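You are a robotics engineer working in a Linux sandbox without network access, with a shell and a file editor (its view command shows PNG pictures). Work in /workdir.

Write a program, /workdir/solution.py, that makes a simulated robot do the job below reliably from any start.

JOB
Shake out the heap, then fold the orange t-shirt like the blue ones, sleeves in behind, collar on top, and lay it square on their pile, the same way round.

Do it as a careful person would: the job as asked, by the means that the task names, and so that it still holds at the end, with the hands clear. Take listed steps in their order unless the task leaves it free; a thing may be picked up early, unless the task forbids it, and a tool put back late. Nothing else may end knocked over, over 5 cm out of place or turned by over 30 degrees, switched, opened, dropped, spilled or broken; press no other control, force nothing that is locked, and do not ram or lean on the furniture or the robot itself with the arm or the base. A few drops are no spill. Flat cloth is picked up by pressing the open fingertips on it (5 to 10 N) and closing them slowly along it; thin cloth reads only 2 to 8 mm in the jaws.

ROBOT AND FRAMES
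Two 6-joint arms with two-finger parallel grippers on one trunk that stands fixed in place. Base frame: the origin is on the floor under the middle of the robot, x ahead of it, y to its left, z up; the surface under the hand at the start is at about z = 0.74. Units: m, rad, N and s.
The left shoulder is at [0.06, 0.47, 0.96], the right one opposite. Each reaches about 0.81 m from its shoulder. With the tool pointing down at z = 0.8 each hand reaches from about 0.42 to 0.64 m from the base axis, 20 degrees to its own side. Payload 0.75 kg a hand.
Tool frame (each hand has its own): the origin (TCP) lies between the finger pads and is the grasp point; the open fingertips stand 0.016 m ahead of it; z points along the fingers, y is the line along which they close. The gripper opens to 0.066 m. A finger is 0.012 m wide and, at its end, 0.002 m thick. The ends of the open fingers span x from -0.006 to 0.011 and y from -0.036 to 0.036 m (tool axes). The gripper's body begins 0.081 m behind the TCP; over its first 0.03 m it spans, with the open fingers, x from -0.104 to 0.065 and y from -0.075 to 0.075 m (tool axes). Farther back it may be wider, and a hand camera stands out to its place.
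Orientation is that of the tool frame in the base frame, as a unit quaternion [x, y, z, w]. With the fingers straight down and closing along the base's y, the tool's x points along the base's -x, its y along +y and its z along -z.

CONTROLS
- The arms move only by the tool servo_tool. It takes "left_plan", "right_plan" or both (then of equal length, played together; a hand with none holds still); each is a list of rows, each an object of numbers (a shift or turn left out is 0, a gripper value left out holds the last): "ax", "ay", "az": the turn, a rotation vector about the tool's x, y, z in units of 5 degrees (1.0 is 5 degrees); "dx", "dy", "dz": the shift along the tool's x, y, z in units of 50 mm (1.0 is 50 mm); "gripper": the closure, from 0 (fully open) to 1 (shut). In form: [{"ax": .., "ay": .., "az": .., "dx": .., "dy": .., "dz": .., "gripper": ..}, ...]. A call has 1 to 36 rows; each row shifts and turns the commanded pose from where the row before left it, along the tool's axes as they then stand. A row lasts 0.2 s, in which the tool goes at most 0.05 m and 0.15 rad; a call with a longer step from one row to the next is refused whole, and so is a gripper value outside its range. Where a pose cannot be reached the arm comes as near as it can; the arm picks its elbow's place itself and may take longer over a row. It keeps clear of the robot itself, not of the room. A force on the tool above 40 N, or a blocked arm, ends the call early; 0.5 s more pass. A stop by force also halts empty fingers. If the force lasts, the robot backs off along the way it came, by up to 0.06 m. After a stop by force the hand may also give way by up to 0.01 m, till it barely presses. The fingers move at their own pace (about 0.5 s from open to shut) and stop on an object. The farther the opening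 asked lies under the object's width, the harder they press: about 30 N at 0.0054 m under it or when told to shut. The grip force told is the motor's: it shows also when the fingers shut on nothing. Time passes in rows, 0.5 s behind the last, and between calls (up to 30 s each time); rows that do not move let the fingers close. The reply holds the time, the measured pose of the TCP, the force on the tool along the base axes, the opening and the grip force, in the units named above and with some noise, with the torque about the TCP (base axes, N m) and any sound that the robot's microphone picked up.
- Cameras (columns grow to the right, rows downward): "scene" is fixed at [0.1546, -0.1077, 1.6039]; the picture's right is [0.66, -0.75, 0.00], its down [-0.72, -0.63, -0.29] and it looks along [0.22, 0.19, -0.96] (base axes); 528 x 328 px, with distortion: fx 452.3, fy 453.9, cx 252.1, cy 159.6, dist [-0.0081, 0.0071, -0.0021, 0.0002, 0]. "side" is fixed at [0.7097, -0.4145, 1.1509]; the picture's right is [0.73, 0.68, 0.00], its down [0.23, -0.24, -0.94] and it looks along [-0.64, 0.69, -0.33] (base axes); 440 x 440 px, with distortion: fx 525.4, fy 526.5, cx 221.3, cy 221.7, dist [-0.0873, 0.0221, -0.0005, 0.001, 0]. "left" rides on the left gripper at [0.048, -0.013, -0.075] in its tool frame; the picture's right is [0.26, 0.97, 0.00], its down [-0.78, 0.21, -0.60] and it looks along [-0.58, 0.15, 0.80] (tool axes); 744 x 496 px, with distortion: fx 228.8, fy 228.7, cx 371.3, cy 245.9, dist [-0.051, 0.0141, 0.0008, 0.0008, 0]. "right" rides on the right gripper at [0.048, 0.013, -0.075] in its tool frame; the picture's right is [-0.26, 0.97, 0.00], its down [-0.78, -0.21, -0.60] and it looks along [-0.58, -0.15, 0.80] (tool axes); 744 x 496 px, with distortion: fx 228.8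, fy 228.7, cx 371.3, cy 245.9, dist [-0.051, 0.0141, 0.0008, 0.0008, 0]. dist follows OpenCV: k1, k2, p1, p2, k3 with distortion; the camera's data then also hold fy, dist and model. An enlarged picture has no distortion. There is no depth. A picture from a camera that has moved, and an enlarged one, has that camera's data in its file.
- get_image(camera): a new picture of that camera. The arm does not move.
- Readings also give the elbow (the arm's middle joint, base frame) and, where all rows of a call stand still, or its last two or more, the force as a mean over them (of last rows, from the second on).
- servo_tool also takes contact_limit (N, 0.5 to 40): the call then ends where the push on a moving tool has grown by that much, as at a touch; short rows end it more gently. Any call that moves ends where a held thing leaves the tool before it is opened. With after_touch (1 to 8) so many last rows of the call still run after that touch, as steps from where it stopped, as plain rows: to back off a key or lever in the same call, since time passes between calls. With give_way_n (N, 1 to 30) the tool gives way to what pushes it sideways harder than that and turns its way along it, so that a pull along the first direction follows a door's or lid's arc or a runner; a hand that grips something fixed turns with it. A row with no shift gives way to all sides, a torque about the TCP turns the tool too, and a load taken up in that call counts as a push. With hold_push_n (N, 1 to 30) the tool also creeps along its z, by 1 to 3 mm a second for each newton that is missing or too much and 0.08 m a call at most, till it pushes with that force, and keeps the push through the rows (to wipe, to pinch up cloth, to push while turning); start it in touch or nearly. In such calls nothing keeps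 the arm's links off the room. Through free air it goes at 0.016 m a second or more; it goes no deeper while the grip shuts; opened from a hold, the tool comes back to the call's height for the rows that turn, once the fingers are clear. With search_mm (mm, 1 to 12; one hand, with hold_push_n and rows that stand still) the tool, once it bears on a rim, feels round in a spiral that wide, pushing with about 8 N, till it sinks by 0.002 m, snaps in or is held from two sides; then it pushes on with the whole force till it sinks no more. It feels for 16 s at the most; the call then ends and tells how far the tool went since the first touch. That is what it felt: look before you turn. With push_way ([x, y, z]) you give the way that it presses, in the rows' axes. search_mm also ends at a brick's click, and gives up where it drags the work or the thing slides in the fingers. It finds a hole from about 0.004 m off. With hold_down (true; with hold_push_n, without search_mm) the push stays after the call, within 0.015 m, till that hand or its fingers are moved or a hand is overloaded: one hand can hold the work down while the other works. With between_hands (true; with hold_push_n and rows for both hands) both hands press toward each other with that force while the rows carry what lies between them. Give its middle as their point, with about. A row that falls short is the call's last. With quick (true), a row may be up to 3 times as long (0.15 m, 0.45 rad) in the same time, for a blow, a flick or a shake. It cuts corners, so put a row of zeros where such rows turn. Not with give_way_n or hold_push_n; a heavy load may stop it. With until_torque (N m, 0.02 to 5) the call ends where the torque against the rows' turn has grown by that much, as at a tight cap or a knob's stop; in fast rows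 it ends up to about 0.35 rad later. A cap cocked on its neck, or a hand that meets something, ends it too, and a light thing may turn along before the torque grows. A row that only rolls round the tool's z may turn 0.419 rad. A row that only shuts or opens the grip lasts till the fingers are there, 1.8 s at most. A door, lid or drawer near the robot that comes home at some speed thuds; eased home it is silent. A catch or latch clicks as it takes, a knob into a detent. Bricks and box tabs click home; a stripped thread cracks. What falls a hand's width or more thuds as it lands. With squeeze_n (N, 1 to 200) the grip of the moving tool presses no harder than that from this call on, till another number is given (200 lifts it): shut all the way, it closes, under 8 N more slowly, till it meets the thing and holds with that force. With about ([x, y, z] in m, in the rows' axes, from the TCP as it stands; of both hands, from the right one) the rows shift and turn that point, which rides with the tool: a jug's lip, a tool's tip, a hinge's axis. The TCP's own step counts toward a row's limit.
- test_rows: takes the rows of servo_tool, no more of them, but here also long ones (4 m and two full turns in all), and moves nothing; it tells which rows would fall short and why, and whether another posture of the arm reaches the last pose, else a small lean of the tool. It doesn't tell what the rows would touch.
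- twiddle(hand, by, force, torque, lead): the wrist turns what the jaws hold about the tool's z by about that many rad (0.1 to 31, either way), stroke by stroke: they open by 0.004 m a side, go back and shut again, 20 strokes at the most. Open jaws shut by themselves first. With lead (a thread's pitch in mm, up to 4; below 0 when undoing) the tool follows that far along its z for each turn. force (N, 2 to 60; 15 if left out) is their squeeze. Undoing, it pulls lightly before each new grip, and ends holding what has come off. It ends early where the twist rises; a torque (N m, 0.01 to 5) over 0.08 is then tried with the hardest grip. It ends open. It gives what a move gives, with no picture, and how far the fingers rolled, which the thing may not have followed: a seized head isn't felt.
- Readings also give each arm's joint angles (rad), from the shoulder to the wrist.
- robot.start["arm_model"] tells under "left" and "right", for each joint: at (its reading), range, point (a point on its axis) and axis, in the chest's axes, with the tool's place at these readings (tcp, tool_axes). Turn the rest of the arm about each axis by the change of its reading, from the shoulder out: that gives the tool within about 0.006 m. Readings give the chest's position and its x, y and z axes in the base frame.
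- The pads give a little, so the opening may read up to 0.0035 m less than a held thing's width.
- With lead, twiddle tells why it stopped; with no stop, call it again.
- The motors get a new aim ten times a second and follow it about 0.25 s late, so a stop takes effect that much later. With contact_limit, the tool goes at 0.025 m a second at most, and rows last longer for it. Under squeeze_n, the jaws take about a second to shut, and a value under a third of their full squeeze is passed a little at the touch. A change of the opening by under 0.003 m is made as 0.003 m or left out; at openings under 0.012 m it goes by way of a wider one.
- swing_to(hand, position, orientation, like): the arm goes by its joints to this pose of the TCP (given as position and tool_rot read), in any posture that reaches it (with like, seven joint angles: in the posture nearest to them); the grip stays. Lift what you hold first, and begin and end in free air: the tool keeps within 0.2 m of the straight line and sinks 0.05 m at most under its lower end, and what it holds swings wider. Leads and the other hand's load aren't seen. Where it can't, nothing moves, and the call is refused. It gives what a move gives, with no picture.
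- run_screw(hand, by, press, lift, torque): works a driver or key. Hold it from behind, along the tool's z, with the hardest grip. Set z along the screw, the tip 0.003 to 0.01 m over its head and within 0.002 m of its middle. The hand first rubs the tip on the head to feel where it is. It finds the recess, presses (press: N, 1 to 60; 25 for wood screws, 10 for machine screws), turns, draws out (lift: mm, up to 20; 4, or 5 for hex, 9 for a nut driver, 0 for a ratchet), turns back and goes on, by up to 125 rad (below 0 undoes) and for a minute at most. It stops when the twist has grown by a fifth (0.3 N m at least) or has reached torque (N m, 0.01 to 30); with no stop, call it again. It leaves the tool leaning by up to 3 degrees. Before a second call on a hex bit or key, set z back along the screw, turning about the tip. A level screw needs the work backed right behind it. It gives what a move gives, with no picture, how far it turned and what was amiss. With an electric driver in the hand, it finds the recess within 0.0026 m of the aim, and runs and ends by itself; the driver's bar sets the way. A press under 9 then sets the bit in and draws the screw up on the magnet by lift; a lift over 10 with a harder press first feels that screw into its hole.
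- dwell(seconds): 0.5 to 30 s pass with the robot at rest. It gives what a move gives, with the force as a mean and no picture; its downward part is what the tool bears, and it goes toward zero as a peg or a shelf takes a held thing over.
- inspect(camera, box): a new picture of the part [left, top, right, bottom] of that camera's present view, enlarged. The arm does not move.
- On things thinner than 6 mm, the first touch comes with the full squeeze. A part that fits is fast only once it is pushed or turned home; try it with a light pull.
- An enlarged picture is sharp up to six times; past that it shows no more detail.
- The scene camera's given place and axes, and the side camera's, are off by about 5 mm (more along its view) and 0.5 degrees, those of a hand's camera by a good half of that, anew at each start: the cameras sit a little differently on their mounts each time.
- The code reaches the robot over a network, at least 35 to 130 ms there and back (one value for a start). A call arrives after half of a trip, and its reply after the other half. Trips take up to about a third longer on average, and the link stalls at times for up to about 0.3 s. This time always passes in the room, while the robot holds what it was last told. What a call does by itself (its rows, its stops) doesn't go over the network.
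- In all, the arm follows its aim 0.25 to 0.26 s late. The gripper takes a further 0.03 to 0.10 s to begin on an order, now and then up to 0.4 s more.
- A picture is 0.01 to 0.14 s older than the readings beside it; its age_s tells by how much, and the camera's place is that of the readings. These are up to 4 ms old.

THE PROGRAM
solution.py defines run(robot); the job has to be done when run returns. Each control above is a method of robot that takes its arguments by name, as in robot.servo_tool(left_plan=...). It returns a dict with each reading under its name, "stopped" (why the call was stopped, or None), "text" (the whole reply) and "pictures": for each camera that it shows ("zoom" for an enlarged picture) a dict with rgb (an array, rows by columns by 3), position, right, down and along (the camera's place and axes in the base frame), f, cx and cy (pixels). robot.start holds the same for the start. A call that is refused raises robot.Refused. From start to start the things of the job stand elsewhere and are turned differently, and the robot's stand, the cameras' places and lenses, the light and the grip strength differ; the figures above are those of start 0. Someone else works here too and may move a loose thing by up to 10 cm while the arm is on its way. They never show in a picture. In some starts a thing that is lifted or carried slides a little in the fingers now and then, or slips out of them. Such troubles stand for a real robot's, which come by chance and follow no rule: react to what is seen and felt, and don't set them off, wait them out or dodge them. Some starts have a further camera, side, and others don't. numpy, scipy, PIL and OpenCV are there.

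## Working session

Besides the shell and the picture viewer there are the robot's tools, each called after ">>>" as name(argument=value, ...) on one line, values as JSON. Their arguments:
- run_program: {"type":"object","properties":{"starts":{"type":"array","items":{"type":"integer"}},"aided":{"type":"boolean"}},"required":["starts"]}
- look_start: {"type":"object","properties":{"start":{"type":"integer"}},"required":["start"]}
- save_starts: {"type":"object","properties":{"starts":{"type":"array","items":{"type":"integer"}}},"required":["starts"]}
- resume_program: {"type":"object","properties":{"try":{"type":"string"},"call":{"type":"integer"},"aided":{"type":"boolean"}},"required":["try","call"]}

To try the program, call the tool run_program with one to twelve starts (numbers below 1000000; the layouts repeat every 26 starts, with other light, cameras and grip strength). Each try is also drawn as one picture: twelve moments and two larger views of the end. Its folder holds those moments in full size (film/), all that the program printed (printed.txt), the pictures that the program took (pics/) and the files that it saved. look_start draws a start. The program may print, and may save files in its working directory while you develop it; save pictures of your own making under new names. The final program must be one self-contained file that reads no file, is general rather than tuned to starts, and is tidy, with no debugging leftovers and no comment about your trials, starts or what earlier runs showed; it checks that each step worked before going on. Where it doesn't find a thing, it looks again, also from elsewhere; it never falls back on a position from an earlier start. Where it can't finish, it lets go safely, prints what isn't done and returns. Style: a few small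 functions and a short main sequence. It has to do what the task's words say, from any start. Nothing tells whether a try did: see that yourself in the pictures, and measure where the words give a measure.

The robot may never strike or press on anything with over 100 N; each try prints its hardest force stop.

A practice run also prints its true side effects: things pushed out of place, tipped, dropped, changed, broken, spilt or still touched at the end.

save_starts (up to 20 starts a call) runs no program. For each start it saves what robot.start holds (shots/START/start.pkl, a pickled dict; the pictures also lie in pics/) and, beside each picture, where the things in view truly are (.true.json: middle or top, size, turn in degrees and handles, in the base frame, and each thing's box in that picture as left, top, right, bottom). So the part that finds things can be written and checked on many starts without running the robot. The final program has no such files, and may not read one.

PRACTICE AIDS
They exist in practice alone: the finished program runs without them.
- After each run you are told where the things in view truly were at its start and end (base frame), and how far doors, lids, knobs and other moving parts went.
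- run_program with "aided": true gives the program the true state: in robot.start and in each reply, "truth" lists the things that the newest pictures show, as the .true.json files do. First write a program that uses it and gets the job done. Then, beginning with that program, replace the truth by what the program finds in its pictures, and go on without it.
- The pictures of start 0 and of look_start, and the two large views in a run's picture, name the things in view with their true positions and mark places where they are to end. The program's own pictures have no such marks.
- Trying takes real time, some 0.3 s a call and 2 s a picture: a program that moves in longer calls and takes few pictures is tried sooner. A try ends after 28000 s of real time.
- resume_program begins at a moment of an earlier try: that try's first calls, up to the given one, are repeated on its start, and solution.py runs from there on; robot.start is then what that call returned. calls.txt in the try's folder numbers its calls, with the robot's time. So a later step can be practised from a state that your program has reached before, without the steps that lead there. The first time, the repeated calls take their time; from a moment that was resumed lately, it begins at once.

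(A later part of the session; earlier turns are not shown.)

```bash
cd /workdir; cat src/c_hands.py
```

```text
# ---------------------------------------------------------------- working

Grasp = namedtuple("Grasp", "spot out turn")     # a point of the cloth's edge, the way out there, the hand's turn


def look_out(hand):
    """The pose from which a hand's camera overlooks the table without hiding it from the scene camera."""
    turn = leaning(-SIDE[hand] * Y, 0.38) * down(-SIDE[hand] * np.pi / 2)
    return Aim(np.array([0.44, 0.36 * SIDE[hand], 1.15]), turn, 0.0)


def grasp_at(hand, spot, out, most_turn=80, least_lean=0):
    turn, _ = pinching(hand, spot, out, most_turn, least_lean)
    if turn is None:
        raise Trouble(f"the {hand} hand cannot get at {np.round(spot, 2)}")
    return Grasp(np.array(spot), unit(out), turn)


def scooping(inward, tilt=56):
    """Fingers pointing this level way and down, one above the other, with the camera on the robot's side."""
    return leaning(inward, np.radians(tilt)) * down((heading(inward) % np.pi) - np.pi / 2)


def lower_tip(turn, closure):
    """From the tool point to the end of the lower finger."""
    jaws = turn.apply(Y)
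    return TIPS * turn.apply(Z) - np.sign(jaws[2]) * (HALF_JAW * (1 - closure) + 0.001) * jaws


class Worker:
    """The robot's skills: looking at the table, taking cloth and letting it go."""

    def __init__(self, robot):
        self.robot = robot
        self.arms = Arms(robot)
        self.move = self.arms.move
        self.camera_turn = {hand: np.zeros(3) for hand in HANDS}
        self.near_edge = None

    def view(self, camera):
        return View(self.robot.get_image(camera=camera)["pictures"][camera])

    def retire(self, hands=HANDS):
        """Take these hands up and aside."""
        away = [hand for hand in hands if np.linalg.norm(self.arms.aim[hand].place - look_out(hand).place) > 0.005]
        if away:
            lift = {hand: Aim(at(self.arms.aim[hand].place, max(0.16, self.arms.aim[hand].place[2] - TABLE))) for hand in away}
            self.move(lift, {hand: look_out(hand) for hand in away}, step=0.09, quick=True)

    def rise(self, hands, height):
        self.move({hand: Aim(self.arms.aim[hand].place + height * Z) for hand in hands})

    def glance(self):
        return Chart([self.view("scene")])

    def survey(self, hands=HANDS):
        """A chart of the table; the hands' cameras add what the scene camera misses of the cloth."""
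        self.retire(hands)
        views = [self.view("scene")]
        chart = Chart(views)
        for hand in sorted(hands, key=lambda hand: -SIDE[hand] * chart.blind_side()):
            if chart.blind_side() or chart.area() < 0.005:
                view = self.view(hand)
                self.camera_turn[hand] = register(view, chart, self.camera_turn[hand])
                views.append(view.turned(self.camera_turn[hand]))
                chart = Chart(views)
        return chart

    def edge_shift(self, hand, grasp):
        """How much farther out than expected the hand's own camera sees the cloth's edge."""
        shifts = np.arange(-0.04, 0.04, 0.001)
        lines = grasp.spot + shifts[:, None] * grasp.out + np.linspace(-0.006, 0.006, 5)[:, None, None] * leftward(grasp.out)
        covered = (self.view(hand).read(lines, 0.004) == ORANGE).mean(0) > 0.5
        if covered.sum() < 8 or covered[-5:].any():
            raise Trouble("the cloth's edge is not where it was seen")
        return shifts[np.nonzero(covered)[0][-1]]

    def pinch(self, grasps, inset=0.009, grip=0.4):
        """Press the open fingertips on the cloth's edge and close them along it."""
        place, way = {}, {}
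        for hand, grasp in grasps.items():
            way[hand] = grasp.turn.apply(Z)
            corner = 0.008 * abs(grasp.turn.apply(X)[2])
            place[hand] = at(grasp.spot - inset * grasp.out, corner) - TIPS * way[hand]
        self.move({hand: Aim(place[hand] - 0.07 * way[hand] + 0.06 * Z, grasps[hand].turn, grip) for hand in grasps},
                  step=0.09, quick=True)
        self.move({hand: Aim(place[hand] - 0.045 * way[hand]) for hand in grasps}, step=0.03)
        for hand, grasp in grasps.items():
            lag = self.arms.aim[hand].place - self.arms.pose(hand).place
            place[hand] += flat(lag) + flat(self.edge_shift(hand, grasp) * grasp.out) + min(0, lag[2] + 0.005) * Z
        self.move({hand: Aim(place[hand] - 0.04 * way[hand]) for hand in grasps},
                  {hand: Aim(place[hand] - 0.009 * Z) for hand in grasps}, step=0.02)
        self.shut({hand: [(place[hand] - (0.009 - 0.001 * i) * Z, closure)
                          for i, closure in enumerate(np.linspace(grip, 1, 6))][1:] for hand in grasps})

    def lag(self, hand):
        """From the commanded place to the measured one."""
        return self.arms.pose(hand).place - self.arms.aim[hand].place

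    def touch(self, lags):
        """Lower these hands in small steps till the table keeps them higher than they lagged in free air."""
        for _ in range(6):
            free = [hand for hand in lags if self.lag(hand)[2] < lags[hand][2] + 0.0035]
            if free:
                self.move({hand: Aim(self.arms.aim[hand].place - 0.004 * Z) for hand in free})

    def scoop(self, grasps, depth=0.035, margin=0.015):
        """Slide the lower fingertip along the table under the cloth's edge and close on it, rising."""
        place = {hand: at(grasp.spot + margin * grasp.out) - lower_tip(grasp.turn, 0) for hand, grasp in grasps.items()}
        self.move({hand: Aim(place[hand] + 0.11 * Z, grasps[hand].turn, 0.0) for hand in grasps}, step=0.09, quick=True)
        self.move({hand: Aim(place[hand] + 0.035 * Z) for hand in grasps}, step=0.03)
        lags = {hand: self.lag(hand) for hand in grasps}
        shifts = {hand: self.edge_shift(hand, grasp) for hand, grasp in grasps.items()}
        for hand, grasp in grasps.items():
            place[hand] += flat(shifts[hand] * grasp.out) - lags[hand]
        self.move({hand: Aim(place[hand] + 0.03 * Z) for hand in grasps},
                  {hand: Aim(place[hand] - 0.003 * Z) for hand in grasps}, step=0.015)
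        self.touch(lags)
        for hand in grasps:
            place[hand][2] = self.arms.pose(hand).place[2] - lags[hand][2]
        self.move(*[{hand: Aim(place[hand] - flat(ahead * grasp.out) + height * Z) for hand, grasp in grasps.items()}
                    for ahead, height in ((0, 0.003), (margin + depth - 0.02, 0.003), (margin + depth, 0.007))], step=0.012)
        self.shut({hand: [(self.arms.aim[hand].place + lower_tip(grasp.turn, 0) - lower_tip(grasp.turn, closure) + 0.012 * closure * Z,
                           closure) for closure in np.linspace(0, 1, 7)[1:]] for hand, grasp in grasps.items()})
        return shifts

    def slip_out(self, ways):
        """Open scooping jaws, with the lower finger kept still, and draw them out along these level ways."""
        held = {hand: self.arms.aim[hand] for hand in ways}
        opened = [{hand: Aim(aim.place + lower_tip(aim.turn, 1) - lower_tip(aim.turn, closure), None, closure)
                   for hand, aim in held.items()} for closure in (0.8, 0.6, 0.6)]
        self.move(*opened, {hand: Aim(aim.place + 0.055 * flat(ways[hand])) for hand, aim in opened[-1].items()}, step=0.02)
        self.rise(ways, 0.08)

    def shut(self, courses):
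        """Close the jaws, each hand through its list of (place, closure), and check that they hold cloth."""
        try:
            self.move(*[{hand: Aim(place, None, closure) for hand, (place, closure) in zip(courses, stage)}
                        for stage in zip(*courses.values())])
        except Trouble:
            self.move({hand: Aim(grip=1.0) for hand in courses})
        self.check(courses)

    def check(self, hands):
        for hand in hands:
            if not self.arms.holds(hand):
                raise Trouble(f"the {hand} hand holds no cloth")

    def let_go(self, hands, grip=0.5):
        """Open the jaws and draw the fingers back."""
        self.move({hand: Aim(grip=grip) for hand in hands})
        self.move({hand: Aim(self.arms.aim[hand].place + 0.05 * Z - 0.04 * self.arms.aim[hand].turn.apply(Z))
                   for hand in hands}, step=0.03)

    def brush_off(self, ways):
        """Open the jaws and leave along these level ways, which lays the held edge flat."""
        self.move({hand: Aim(grip=0.6) for hand in ways})
        places = {hand: self.arms.aim[hand].place for hand in ways}
        self.move(*[{hand: Aim(places[hand] + ahead * flat(ways[hand]) + height * Z) for hand in ways}
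                    for ahead, height in ((0.005, 0.012), (0.03, 0.022), (0.04, 0.08))], step=0.025)

    def release(self):
        """Lower what the hands hold to the table and let go of it."""
        held = [hand for hand in HANDS if self.arms.holds(hand) and self.arms.tips(hand)[2] > TABLE + 0.2]
        if held:
            self.move({hand: Aim(at([self.near_edge + 0.17, 0.12 * SIDE[hand]], 0.15), down(-0.6 * SIDE[hand])) for hand in held})
        self.let_go(HANDS, 0.0)

    def slide(self, start, goal, spots):
        """Press each hand's open fingertips on its spot of the cloth and slide the cloth from one frame to another."""
        shares = np.linspace(0, 1, 10)
        angles = start.angle + shares * (goal.angle - start.angle)
        frames = [Frame(start.origin + share * (goal.origin - start.origin), angle) for share, angle in zip(shares, angles)]
        points = {hand: [frame.point(spot) for frame in frames] for hand, spot in spots.items()}
        turns = {hand: pressing(hand, points[hand], angles) for hand in spots}

        def leg(i, height):
            return {hand: tips_at(points[hand][i], height, turns[hand][i])._replace(grip=0.0) for hand in spots}
        self.move(leg(0, 0.12), step=0.09, quick=True)
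        self.move(leg(0, 0.04), leg(0, -0.004), step=0.025)
        lags = {hand: self.lag(hand) for hand in spots}
        self.move(*[leg(i, -0.004) for i in range(1, len(shares))], step=0.025)
        self.move({hand: Aim(self.arms.aim[hand].place - flat(self.lag(hand) - lags[hand])) for hand in spots})
        self.move({hand: Aim(self.arms.pose(hand).place + 0.07 * Z) for hand in spots})

    def stretch(self, widest, step=0.026):
        """Draw the hands apart till the cloth between them is taut; gives their distance then."""
        places = {hand: self.arms.aim[hand].place for hand in HANDS}
        middle, line = sum(places.values()) / 2, places["left"] - places["right"]
        for width in np.arange(np.linalg.norm(line) + step, widest, step):
            self.move({hand: Aim(middle + SIDE[hand] * width / 2 * unit(line)) for hand in HANDS})
            if width - self.arms.gap() > 0.02:
                break
        self.check(HANDS)
        return self.arms.gap()

    def shake(self, hands, depth=0.11):
        top = {hand: Aim(self.arms.aim[hand].place) for hand in hands}
        low = {hand: Aim(top[hand].place - depth * Z) for hand in hands}
        self.move(*[low, low, top, top] * 2, step=0.14, quick=True)
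        self.check(hands)
```

```bash
cd /workdir; cat src/d_open.py src/e_fold.py src/f_stack.py; cat dev/p1.py dev/p2.py dev/hooks.py
```

```text
# ---------------------------------------------------------------- opening the shirt

FLANK = Shirt.parts("neck", "shoulder") | Shirt.parts("sleeve", "cuff", "side", side=1)
SPREAD = Shirt.parts("neck", "hem") | Shirt.parts("shoulder", "sleeve", "cuff", "side", side=1)


def take_tip(worker, hand, *ways):
    """Pinch the cloth's farthest tip in the first of these directions that the hand reaches, or on its own side."""
    for attempt in range(3):
        worker.retire([hand])
        chart = worker.glance()
        tips = [(chart.tip(way), way) for way in (*ways, np.array([0.0, SIDE[hand]]))]
        spot, way = next((tip for tip in tips if pinching(hand, *tip)[1] < 0.8), tips[-1])
        grasp = grasp_at(hand, spot, way)
        try:
            return worker.pinch({hand: grasp}, inset=0.014)
        except Trouble:
            worker.let_go([hand])
    raise Trouble(f"the {hand} hand gets no hold of the shirt")


def hang_out(worker, hand):
    """Lift the cloth clear, shake it and lower it sideways, so that its far corner trails on the table."""
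    def place(y, height):
        return at([worker.near_edge + 0.13, y * SIDE[hand]], height)
    outward = place(0, 0) - shoulder(hand)
    worker.rise([hand], 0.1)
    worker.move({hand: Aim(place(0.03, 0.62), leaning(outward, 1.2) * down(heading(outward)))})
    worker.shake([hand])
    worker.move({hand: Aim(place(-0.07, 0.52))}, {hand: Aim(place(0.13, 0.30))},
                {hand: Aim(place(0.27, 0.24), leaning(outward, 0.8) * down(heading(outward) / 2))}, step=0.035)
    worker.check([hand])


def shake_out(worker, shirt):
    """Let the cloth hang from each hand in turn till they hold far corners, stretch it and lay it down.

    The right hand keeps its corner.
    """
    def both(x, height):
        return {hand: Aim(at([x, 0.03 + SIDE[hand] * width / 2], height), down(-0.6 * SIDE[hand])) for hand in HANDS}
    take_tip(worker, "left", shirt.along)
    hang_out(worker, "left")
    take_tip(worker, "right")
    worker.let_go(["left"])
    worker.retire(["left"])
    hang_out(worker, "right")
    take_tip(worker, "left")
    worker.rise(["left"], 0.1)
    width = min(0.40, worker.arms.gap())
    worker.move(both(0.50, 0.44))
    width = worker.stretch(0.58) - 0.01
    worker.move(both(0.64, 0.38), both(0.55, 0.26), both(0.26, 0.04))
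    worker.let_go(["left"], 0.3)
    return Frame([0.4, 0], np.radians(30))


def take_flank(worker):
    """Get the far sleeve into the left hand and the hem's corner of the same side into the right."""
    chart = worker.survey([hand for hand in HANDS if not worker.arms.holds(hand)])
    shirt = Shirt.find(chart, FLANK, range(10, 152, 4))
    expect(shirt.match(chart, FLANK) > 0.55, "the shirt has not fallen open", chart, shirt, shirt.match(chart, FLANK))
    up, off, corner = shirt.way(unit([1, 2])), shirt.way(unit([1, -1])), shirt.point(HALF_OUTLINE[1])
    grasps = {"left": grasp_at("left", chart.edge(shirt.point([0.20, 0.347]), up, 0.04), up, 50)}
    if worker.arms.holds("right"):
        expect(np.linalg.norm(worker.arms.tips("right")[:2] - corner) < 0.08, "the right hand has not got the hem's corner", worker.arms.tips("right")[:2] - corner)
    else:
        grasps["right"] = grasp_at("right", chart.tip(off, corner), off)
    worker.pinch(grasps, inset=0.011)
    worker.rise(HANDS, 0.08)


def spread(worker):
    """Shake the shirt by its flank and lay it across the table toward the robot; the hands keep their hold."""
    bed = Frame([max(0.49, worker.near_edge + 0.215), -0.225], np.radians(100))

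    def both(across, height, hanging=1.0):
        lead = {"left": 0.048, "right": 0.0}
        return {hand: Aim(at(bed.point([across - lead[hand] * (1 - hanging), 0.175 + SIDE[hand] * width / 2]),
                             height + lead[hand] * hanging), down(bed.angle - np.pi / 2 - 0.3 * SIDE[hand])) for hand in HANDS}
    width = 0.28
    worker.move(both(0.0, 0.45))
    width = worker.stretch(0.42) - 0.004
    worker.shake(HANDS, 0.05)
    worker.move(both(0.26, 0.42), both(0.25, 0.36), both(0.14, 0.22), both(0.0, 0.10, 0.5), both(-0.08, 0.045, 0),
                both(-0.14, 0.025, 0), step=0.04)
    worker.check(HANDS)


def lay_flat(worker, _):
    """Spread the shirt on its face with its collar to the left, and fold its near side in."""
    take_flank(worker)
    spread(worker)
    chart = worker.glance()
    shirt = Shirt.find(chart, SPREAD, range(80, 124, 4))
    say('spread',shirt.origin.round(3),round(np.degrees(shirt.angle)),round(shirt.match(chart,SPREAD),2),chart.shows_print()); note(chart,shirt)
    if chart.shows_print() or shirt.match(chart, SPREAD) < 0.6:
        raise Trouble("the shirt does not lie flat on its face")
    fold_near_side(worker, shirt)
    return shirt


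# ---------------------------------------------------------------- folding

STRIP = 0.174                # width after the sides are folded in; the last fold widens it a little
HOLD = 0.055                 # from the collar's top to where the hands take the strip


def turn_over(worker, ends, yaws):
    """Carry the held edge in an arc to these points, turning each hand by its yaw."""
    starts = {hand: worker.arms.tips(hand)[:2] for hand in HANDS}
    turns = {hand: worker.arms.aim[hand].turn for hand in HANDS}
    legs = []
    for share in np.linspace(0, 1, 9)[1:]:
        legs.append({})
        for hand in HANDS:
            way = ends[hand] - starts[hand]
            height = 0.45 * np.linalg.norm(way) * np.sin(np.pi * share) + 0.016 * share
            turn = leaning(-way, 0.3 * share) * yawing(yaws[hand] * share) * turns[hand]
            legs[-1][hand] = tips_at(starts[hand] + way * (1 - np.cos(np.pi * share)) / 2, height, turn)
    worker.move(*legs)
    worker.check(HANDS)


def fold_near_side(worker, shirt):
    """Turn the flank that the hands hold over onto the back."""
    ends = {hand: shirt.point([held - STRIP, shirt.local(worker.arms.tips(hand)[:2])[1]])
            for hand, held in (("left", 0.178), ("right", 0.128))}
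    turn_over(worker, ends, {"left": 0, "right": 0})
    worker.brush_off({hand: shirt.across for hand in HANDS})


def near_crease(chart, shirt):
    """The near side's outline as a line, across against along, and how far it strays from that line."""
    across, along = shirt.local(chart.outline).T
    chosen = (across < -0.04) & (along > 0.03) & (along < 0.36)
    if chosen.sum() < 30:
        raise Trouble("the shirt's near side is not in sight")
    line = np.poly1d(np.polyfit(along[chosen], across[chosen], 1))
    return line, np.abs(across - line(along))[chosen].max()


def skew(turn, way):
    """The yaw that would make the jaws close along this way."""
    return (heading(way) - heading(turn.apply(Y)) + np.pi / 2) % np.pi - np.pi / 2


def fold_far_side(worker, shirt):
    """Take the other sleeve and hem corner and turn them over onto the back."""
    chart = worker.survey()
    shirt = shirt.refined(chart, SPREAD)
    crease, stray = near_crease(chart, shirt)
    expect(not chart.shows_print() and shirt.match(chart, SPREAD) > 0.7, "the shirt does not lie flat on its face", chart, shirt, shirt.match(chart, SPREAD))
    expect(stray < 0.018 and np.abs(crease([0.03, 0.36]) + STRIP / 2).max() < 0.025, "the near side is not folded straight", stray, crease([0.03, 0.36]))
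    up = shirt.way(unit([2, 1]))
    grasps = {"left": grasp_at("left", chart.tip(up, shirt.point(HALF_OUTLINE[4])), up, 50),
              "right": grasp_at("right", chart.edge(shirt.point([0.152, 0.018]), shirt.across, 0.04), shirt.across, 50)}
    worker.pinch(grasps, inset=0.011)
    crease = near_crease(worker.glance(), shirt)[0]
    say('crease after pinch',crease([0.03, 0.36]).round(3))
    ends = {}
    for hand, width in (("left", STRIP - 0.003), ("right", STRIP + 0.006)):
        across, along = shirt.local(worker.arms.tips(hand)[:2])
        ends[hand] = shirt.point([2 * (crease(along) + width) - across, along])
    turn_over(worker, ends, {hand: 2 * skew(grasps[hand].turn, shirt.across) for hand in HANDS})
    worker.brush_off({hand: -shirt.across for hand in HANDS})
    return shirt


def find_strip(worker, shirt):
    """The chart and outline of the shirt with both sides folded in."""
    chart = worker.survey()
    strip = Box(GRID[chart.cloth], shirt.angle)
    expect(abs(strip.width - STRIP - 0.008) < 0.028 and abs(strip.length - LENGTH) < 0.03 and strip.fill > 0.83
           and not chart.shows_print(), "the sides are not folded in neatly", box(strip))
    return chart, strip


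def turn_strip(worker, shirt):
    """Slide the strip round so that its collar points at the robot."""
    strip = find_strip(worker, shirt)[1]
    goal = Frame([max(0.44, worker.near_edge + 0.195), -0.05], np.pi)
    worker.slide(strip, goal, {"left": [0, 0.12], "right": [0, -0.12]})
    return goal


def fold_across(worker, shirt):
    """Take the strip by both sides at its shoulders and turn the collar's half over onto the hem's."""
    chart, strip = find_strip(worker, shirt)
    grasps = {}
    for hand in HANDS:
        out = SIDE[hand] * strip.across
        spot = chart.edge(strip.point([SIDE[hand] * strip.width / 2, strip.length / 2 - HOLD]), out)
        grasps[hand] = Grasp(spot, out, scooping(-out))
    worker.scoop(grasps, depth=0.03)
    middle = sum(worker.arms.aim[hand].place[:2] for hand in HANDS) / 2

    def leg(ahead, height, roll, tilt=70, swing=0.0):
        return {hand: Aim(at(middle - ahead * strip.along + width / 2 * grasps[hand].out, height),
                          yawing(swing * SIDE[hand]) * scooping(-grasps[hand].out, tilt) * yawing(-SIDE[hand] * np.radians(roll)))
                for hand in HANDS}
    back = BEAM + 0.09 - middle[0]
    width = worker.arms.gap()
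    worker.move(leg(back / 2, 0.05, 10, 58), leg(back, 0.09, 40), step=0.03)
    width = worker.stretch(strip.width + 0.025, 0.014)
    say('width',width)
    worker.move(leg(back + 0.03, 0.11, 80), leg(back + 0.10, 0.115, 115), leg(back + 0.19, 0.11, 135), step=0.03)
    worker.check(HANDS)
    hem = worker.glance().edge(strip.point([0, 0.08 - strip.length / 2]), -strip.along, 0.12)
    span = (middle - hem) @ strip.along + 0.055 - HOLD
    say('span',span,'hem',hem)
    worker.move(leg(span - 0.05, 0.09, 145, 66, 0.1), leg(span - 0.01, 0.055, 145, 60, 0.15), leg(span, 0.03, 145, 52, 0.15), step=0.03)
    worker.check(HANDS)
    worker.slip_out({hand: grasp.out for hand, grasp in grasps.items()})
    return Frame(strip.origin, strip.angle - np.pi)


# ---------------------------------------------------------------- stacking

PILE = 0.05                  # height of the pile


def look_down_on(worker, xy, lean, distance):
    """The right hand's view of a point, with its fingers leaned to the left by this angle; gives view and pose."""
    turn = leaning(Y, lean) * down(0)
    place = at(xy, 0.02) - turn.apply(distance * unit([-0.2, 0, 1]) + [0.033, 0.013, 0])
    worker.move({"right": Aim(place, turn, 0.0)}, step=0.09, quick=True)
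    worker.move({"right": Aim()})
    return worker.view("right"), worker.arms.pose("right")


def find_pile(worker):
    """The outline of the folded shirts, with its length running toward their collars."""
    worker.retire()
    rough = Chart([look_down_on(worker, (0.45, -0.45), 0, 0.36)[0], worker.view("scene")], 0.03)
    blue = biggest(rough.labels == BLUE)
    if blue.sum() * CELL ** 2 < 0.01:
        raise Trouble("the pile is not in sight")
    looks = [look_down_on(worker, GRID[blue].mean(0), lean, 0.33) for lean in (0.44, -0.44, 0)]
    views, board = true_views("right", *zip(*looks[::-1]))
    pile = Box(GRID[biggest(views[0].read(GRID, 0.03) == BLUE)], 0)
    pile.look = GRID[blue].mean(0), views[0]
    top(views[0],pile,0.04); say('BOARD',board.origin.round(3),np.degrees(board.angle).round(1))
    return pile


def find_packet(worker, shirt):
    """The chart and outline of the folded shirt."""
    chart = worker.survey()
    packet = Box(GRID[chart.cloth], shirt.angle)
    expect(abs(packet.width - 0.189) < 0.05 and abs(packet.length - 0.229) < 0.04 and packet.fill > 0.8
           and chart.shows_print(), "the shirt is not folded neatly", box(packet))
    return chart, packet


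def draw_over(worker, packet, pile):
    """Draw the held shirt along the table, up over the pile's edge and onto the pile."""
    def leg(across, height, tilt=56):
        return {"right": Aim(at(pile.point([across, along]), height) - lag, scooping(-pile.across, tilt))}
    across, along = pile.local(worker.arms.aim["right"].place[:2])
    edge, lag = -pile.width / 2, np.zeros(3)
    first = leg(across + 0.02, 0.05, 45)
    inset, along = packet.local(worker.arms.tips("right")[:2] + worker.offset)
    worker.move(first, leg(max(edge - 0.15, across + 0.03), 0.07, 38), leg(edge - 0.07, 0.07, 38), step=0.022)
    lag = worker.lag("right")
    end = inset + 0.013
    worker.move(leg(edge - 0.02, 0.11, 50), leg(edge + 0.02, 0.12), leg(edge + 0.06, 0.105), leg(edge + 0.09, 0.082),
                leg(end + 0.015, 0.072), leg(end + 0.005, 0.068), step=0.022)
    worker.check(["right"])
    worker.slip_out({"right": pile.across})


def stack(worker, shirt):
    """Line the folded shirt up with the pile, take it by the middle of its right edge and draw it over the pile."""
    chart, packet = find_packet(worker, shirt)
    pile = find_pile(worker)
    say('PILE',box(pile))
    goal = Frame(pile.point([min(-0.3, pile.local(np.array([0.45, -0.09]))[0]), 0]), pile.angle)
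    worker.slide(packet, goal, {hand: [-SIDE[hand] * 0.065, 0] for hand in HANDS})
    chart, packet = find_packet(worker, goal)
    spot = chart.edge(packet.point([packet.width / 2, -0.008]), packet.across)
    shift = worker.scoop({"right": Grasp(spot, packet.across, scooping(-packet.across))}, depth=0.052)["right"]
    worker.offset = -shift * packet.across
    say('grip',worker.arms.readings['right_opening'])
    draw_over(worker, packet, pile)
    return pile


def review(worker, pile):
    """Look at the pile from above."""
    target, before = pile.look
    view = look_down_on(worker, target, 0, 0.33)[0]
    view.axes = before.axes
    packet = Box(GRID[biggest(view.read(GRID, PILE + 0.005) == ORANGE)], pile.angle)
    say('END',box(packet),'off',pile.local(packet.origin).round(3))
    top(view,pile,PILE+0.005)
    look_down_on(worker, pile.origin, 0.9, 0.22)
    worker.retire()
    return packet
STEPS = (shake_out, lay_flat, fold_far_side, turn_strip, fold_across, stack, review)
def steps(w,index,shirt,limit):
    misses=0
    while index<len(STEPS) and w.arms.readings['time']<limit+25*index:
        say('STEP',STEPS[index].__name__,CALLS[0],'t=%.0f'%w.arms.readings['time'])
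        try:
            shirt=STEPS[index](w,shirt); index+=1; misses=0
        except Trouble as e:
            say('TROUBLE',e); misses+=1
            if index==6: return
            try: w.release()
            except Trouble as e2: say('TROUBLE2',e2)
            if isinstance(e,Untidy) or misses==3: index=min(1,max(0,index-1)); misses=0
def run(robot):
    w=begin(robot); w.near_edge=w.survey().near_edge(); say('edge',w.near_edge)
    steps(w,0,Frame([0.4,0],np.pi/2),130)


import time, sys
LOG=open('log.txt','w'); T0=time.time(); COUNT=[0]
def say(*a): print(*a,file=LOG,flush=True)
def _caller():
    f=sys._getframe(2); n=[]
    while f and len(n)<2:
        if f.f_code.co_name not in('move','play','wrapped','<lambda>'): n.append(f.f_code.co_name)
        f=f.f_back
    return '<'.join(n)
_play=Arms.play
def wrapped(s,poses,quick):
    err=''
    try: _play(s,poses,quick)
    except Trouble as e: err='!! '+str(e); raise
    finally:
        r=s.readings; CALLS[0]+=1
        say(f"{CALLS[0]} [{_caller()}] t={r['time']:.1f}",*[f"{h[0]}:{np.round(r[h+'_position'],3).tolist()} e={np.round((s.pose(h).place-poses[-1][h].place)*1000).astype(int).tolist()} o={r[h+'_opening']*1000:.1f} F={r[h+'_ft_force']}" for h in poses[0]],err)
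Arms.play=wrapped; CALLS=[0]; TRUTH={}
def _view(s,camera):
    r=s.robot.get_image(camera=camera); CALLS[0]+=1
    for t in r.get('truth') or []: TRUTH[t['name']]=t
    return View(r['pictures'][camera])
Worker.view=_view
_survey=Worker.survey
def _sv(s,*a,**k):
    c=_survey(s,*a,**k); note(c); say('  survey: area %.3f print %s blind %d cam'%(c.area(),c.shows_print(),c.blind_side()),{h:np.round(np.degrees(v),1).tolist() for h,v in s.camera_turn.items()},'real %.0f'%(time.time()-T0)); return c
Worker.survey=_sv
def note(c,shirt=None,marks=()):
    cv2.imwrite('chart_%03d.png'%CALLS[0],draw_chart(c,shirt,marks))
_es=Worker.edge_shift
def _e(s,h,g):
    v=_es(s,h,g); say('  edge shift',h,round(v*1000),'spot',np.round(g.spot,3),'lean',round(np.degrees(np.arccos(min(1,-g.turn.apply(Z)[2])))),'off',round(np.degrees(np.arccos(min(1,abs(g.turn.apply(Y)[:2]@g.out)))))); return v
Worker.edge_shift=_e
np.set_printoptions(suppress=True,linewidth=200)
def begin(robot):
    if 'time' not in robot.start: robot.start.update(robot.servo_tool(left_plan=[{}]))
    return Worker(robot)
_gl=Worker.glance
def _g(s):
    c=_gl(s); note(c); return c
Worker.glance=_g
def box(b): return np.round([*b.origin,np.degrees(b.angle),b.width,b.length,b.fill],3).tolist()
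def profile(chart, shirt):
    for side in (1,-1):
        try: say('  profile',side,[round(1000*abs(shirt.local(chart.edge(shirt.point([side*0.1,v]),side*shirt.across,0.2))[0])) for v in np.arange(0.02,0.40,0.04)])
        except Trouble: say('  profile fails')
def expect(fact,complaint,*more):
    if more and isinstance(more[0],Chart): note(more[0],more[1]); more=more[2:]
    say('  ok:' if fact else '  NO:',complaint,*[np.round(m,3) for m in more])
    if not fact: raise Untidy(complaint)
_vi=View.__init__
def _vinit(s,p): _vi(s,p); s.rgb=p['rgb']
View.__init__=_vinit
def top(view,frame,height,name='top'):
    g=np.stack(np.meshgrid(np.arange(-.17,.17,.00075),np.arange(.17,-.17,-.00075)),-1); v=copy.copy(view); out=[]
    for c in (2,1,0):
        v.labels=np.ascontiguousarray(view.rgb[...,c]); out.append(v.read(frame.point(g),height))
    im=cv2.GaussianBlur(np.dstack(out),(0,0),0.9); P=lambda a,b:(int((a+.17)/.00075),int((.17-b)/.00075))
    cv2.rectangle(im,P(-.0945,.1145),P(.0945,-.1145),(0,255,255),1)
    for d in (-.025,.025): cv2.rectangle(im,P(-.0945-d,.1145+d),P(.0945+d,-.1145-d),(255,255,255),1)
    cv2.imwrite('%s_%03d.png'%(name,CALLS[0]),im)
```

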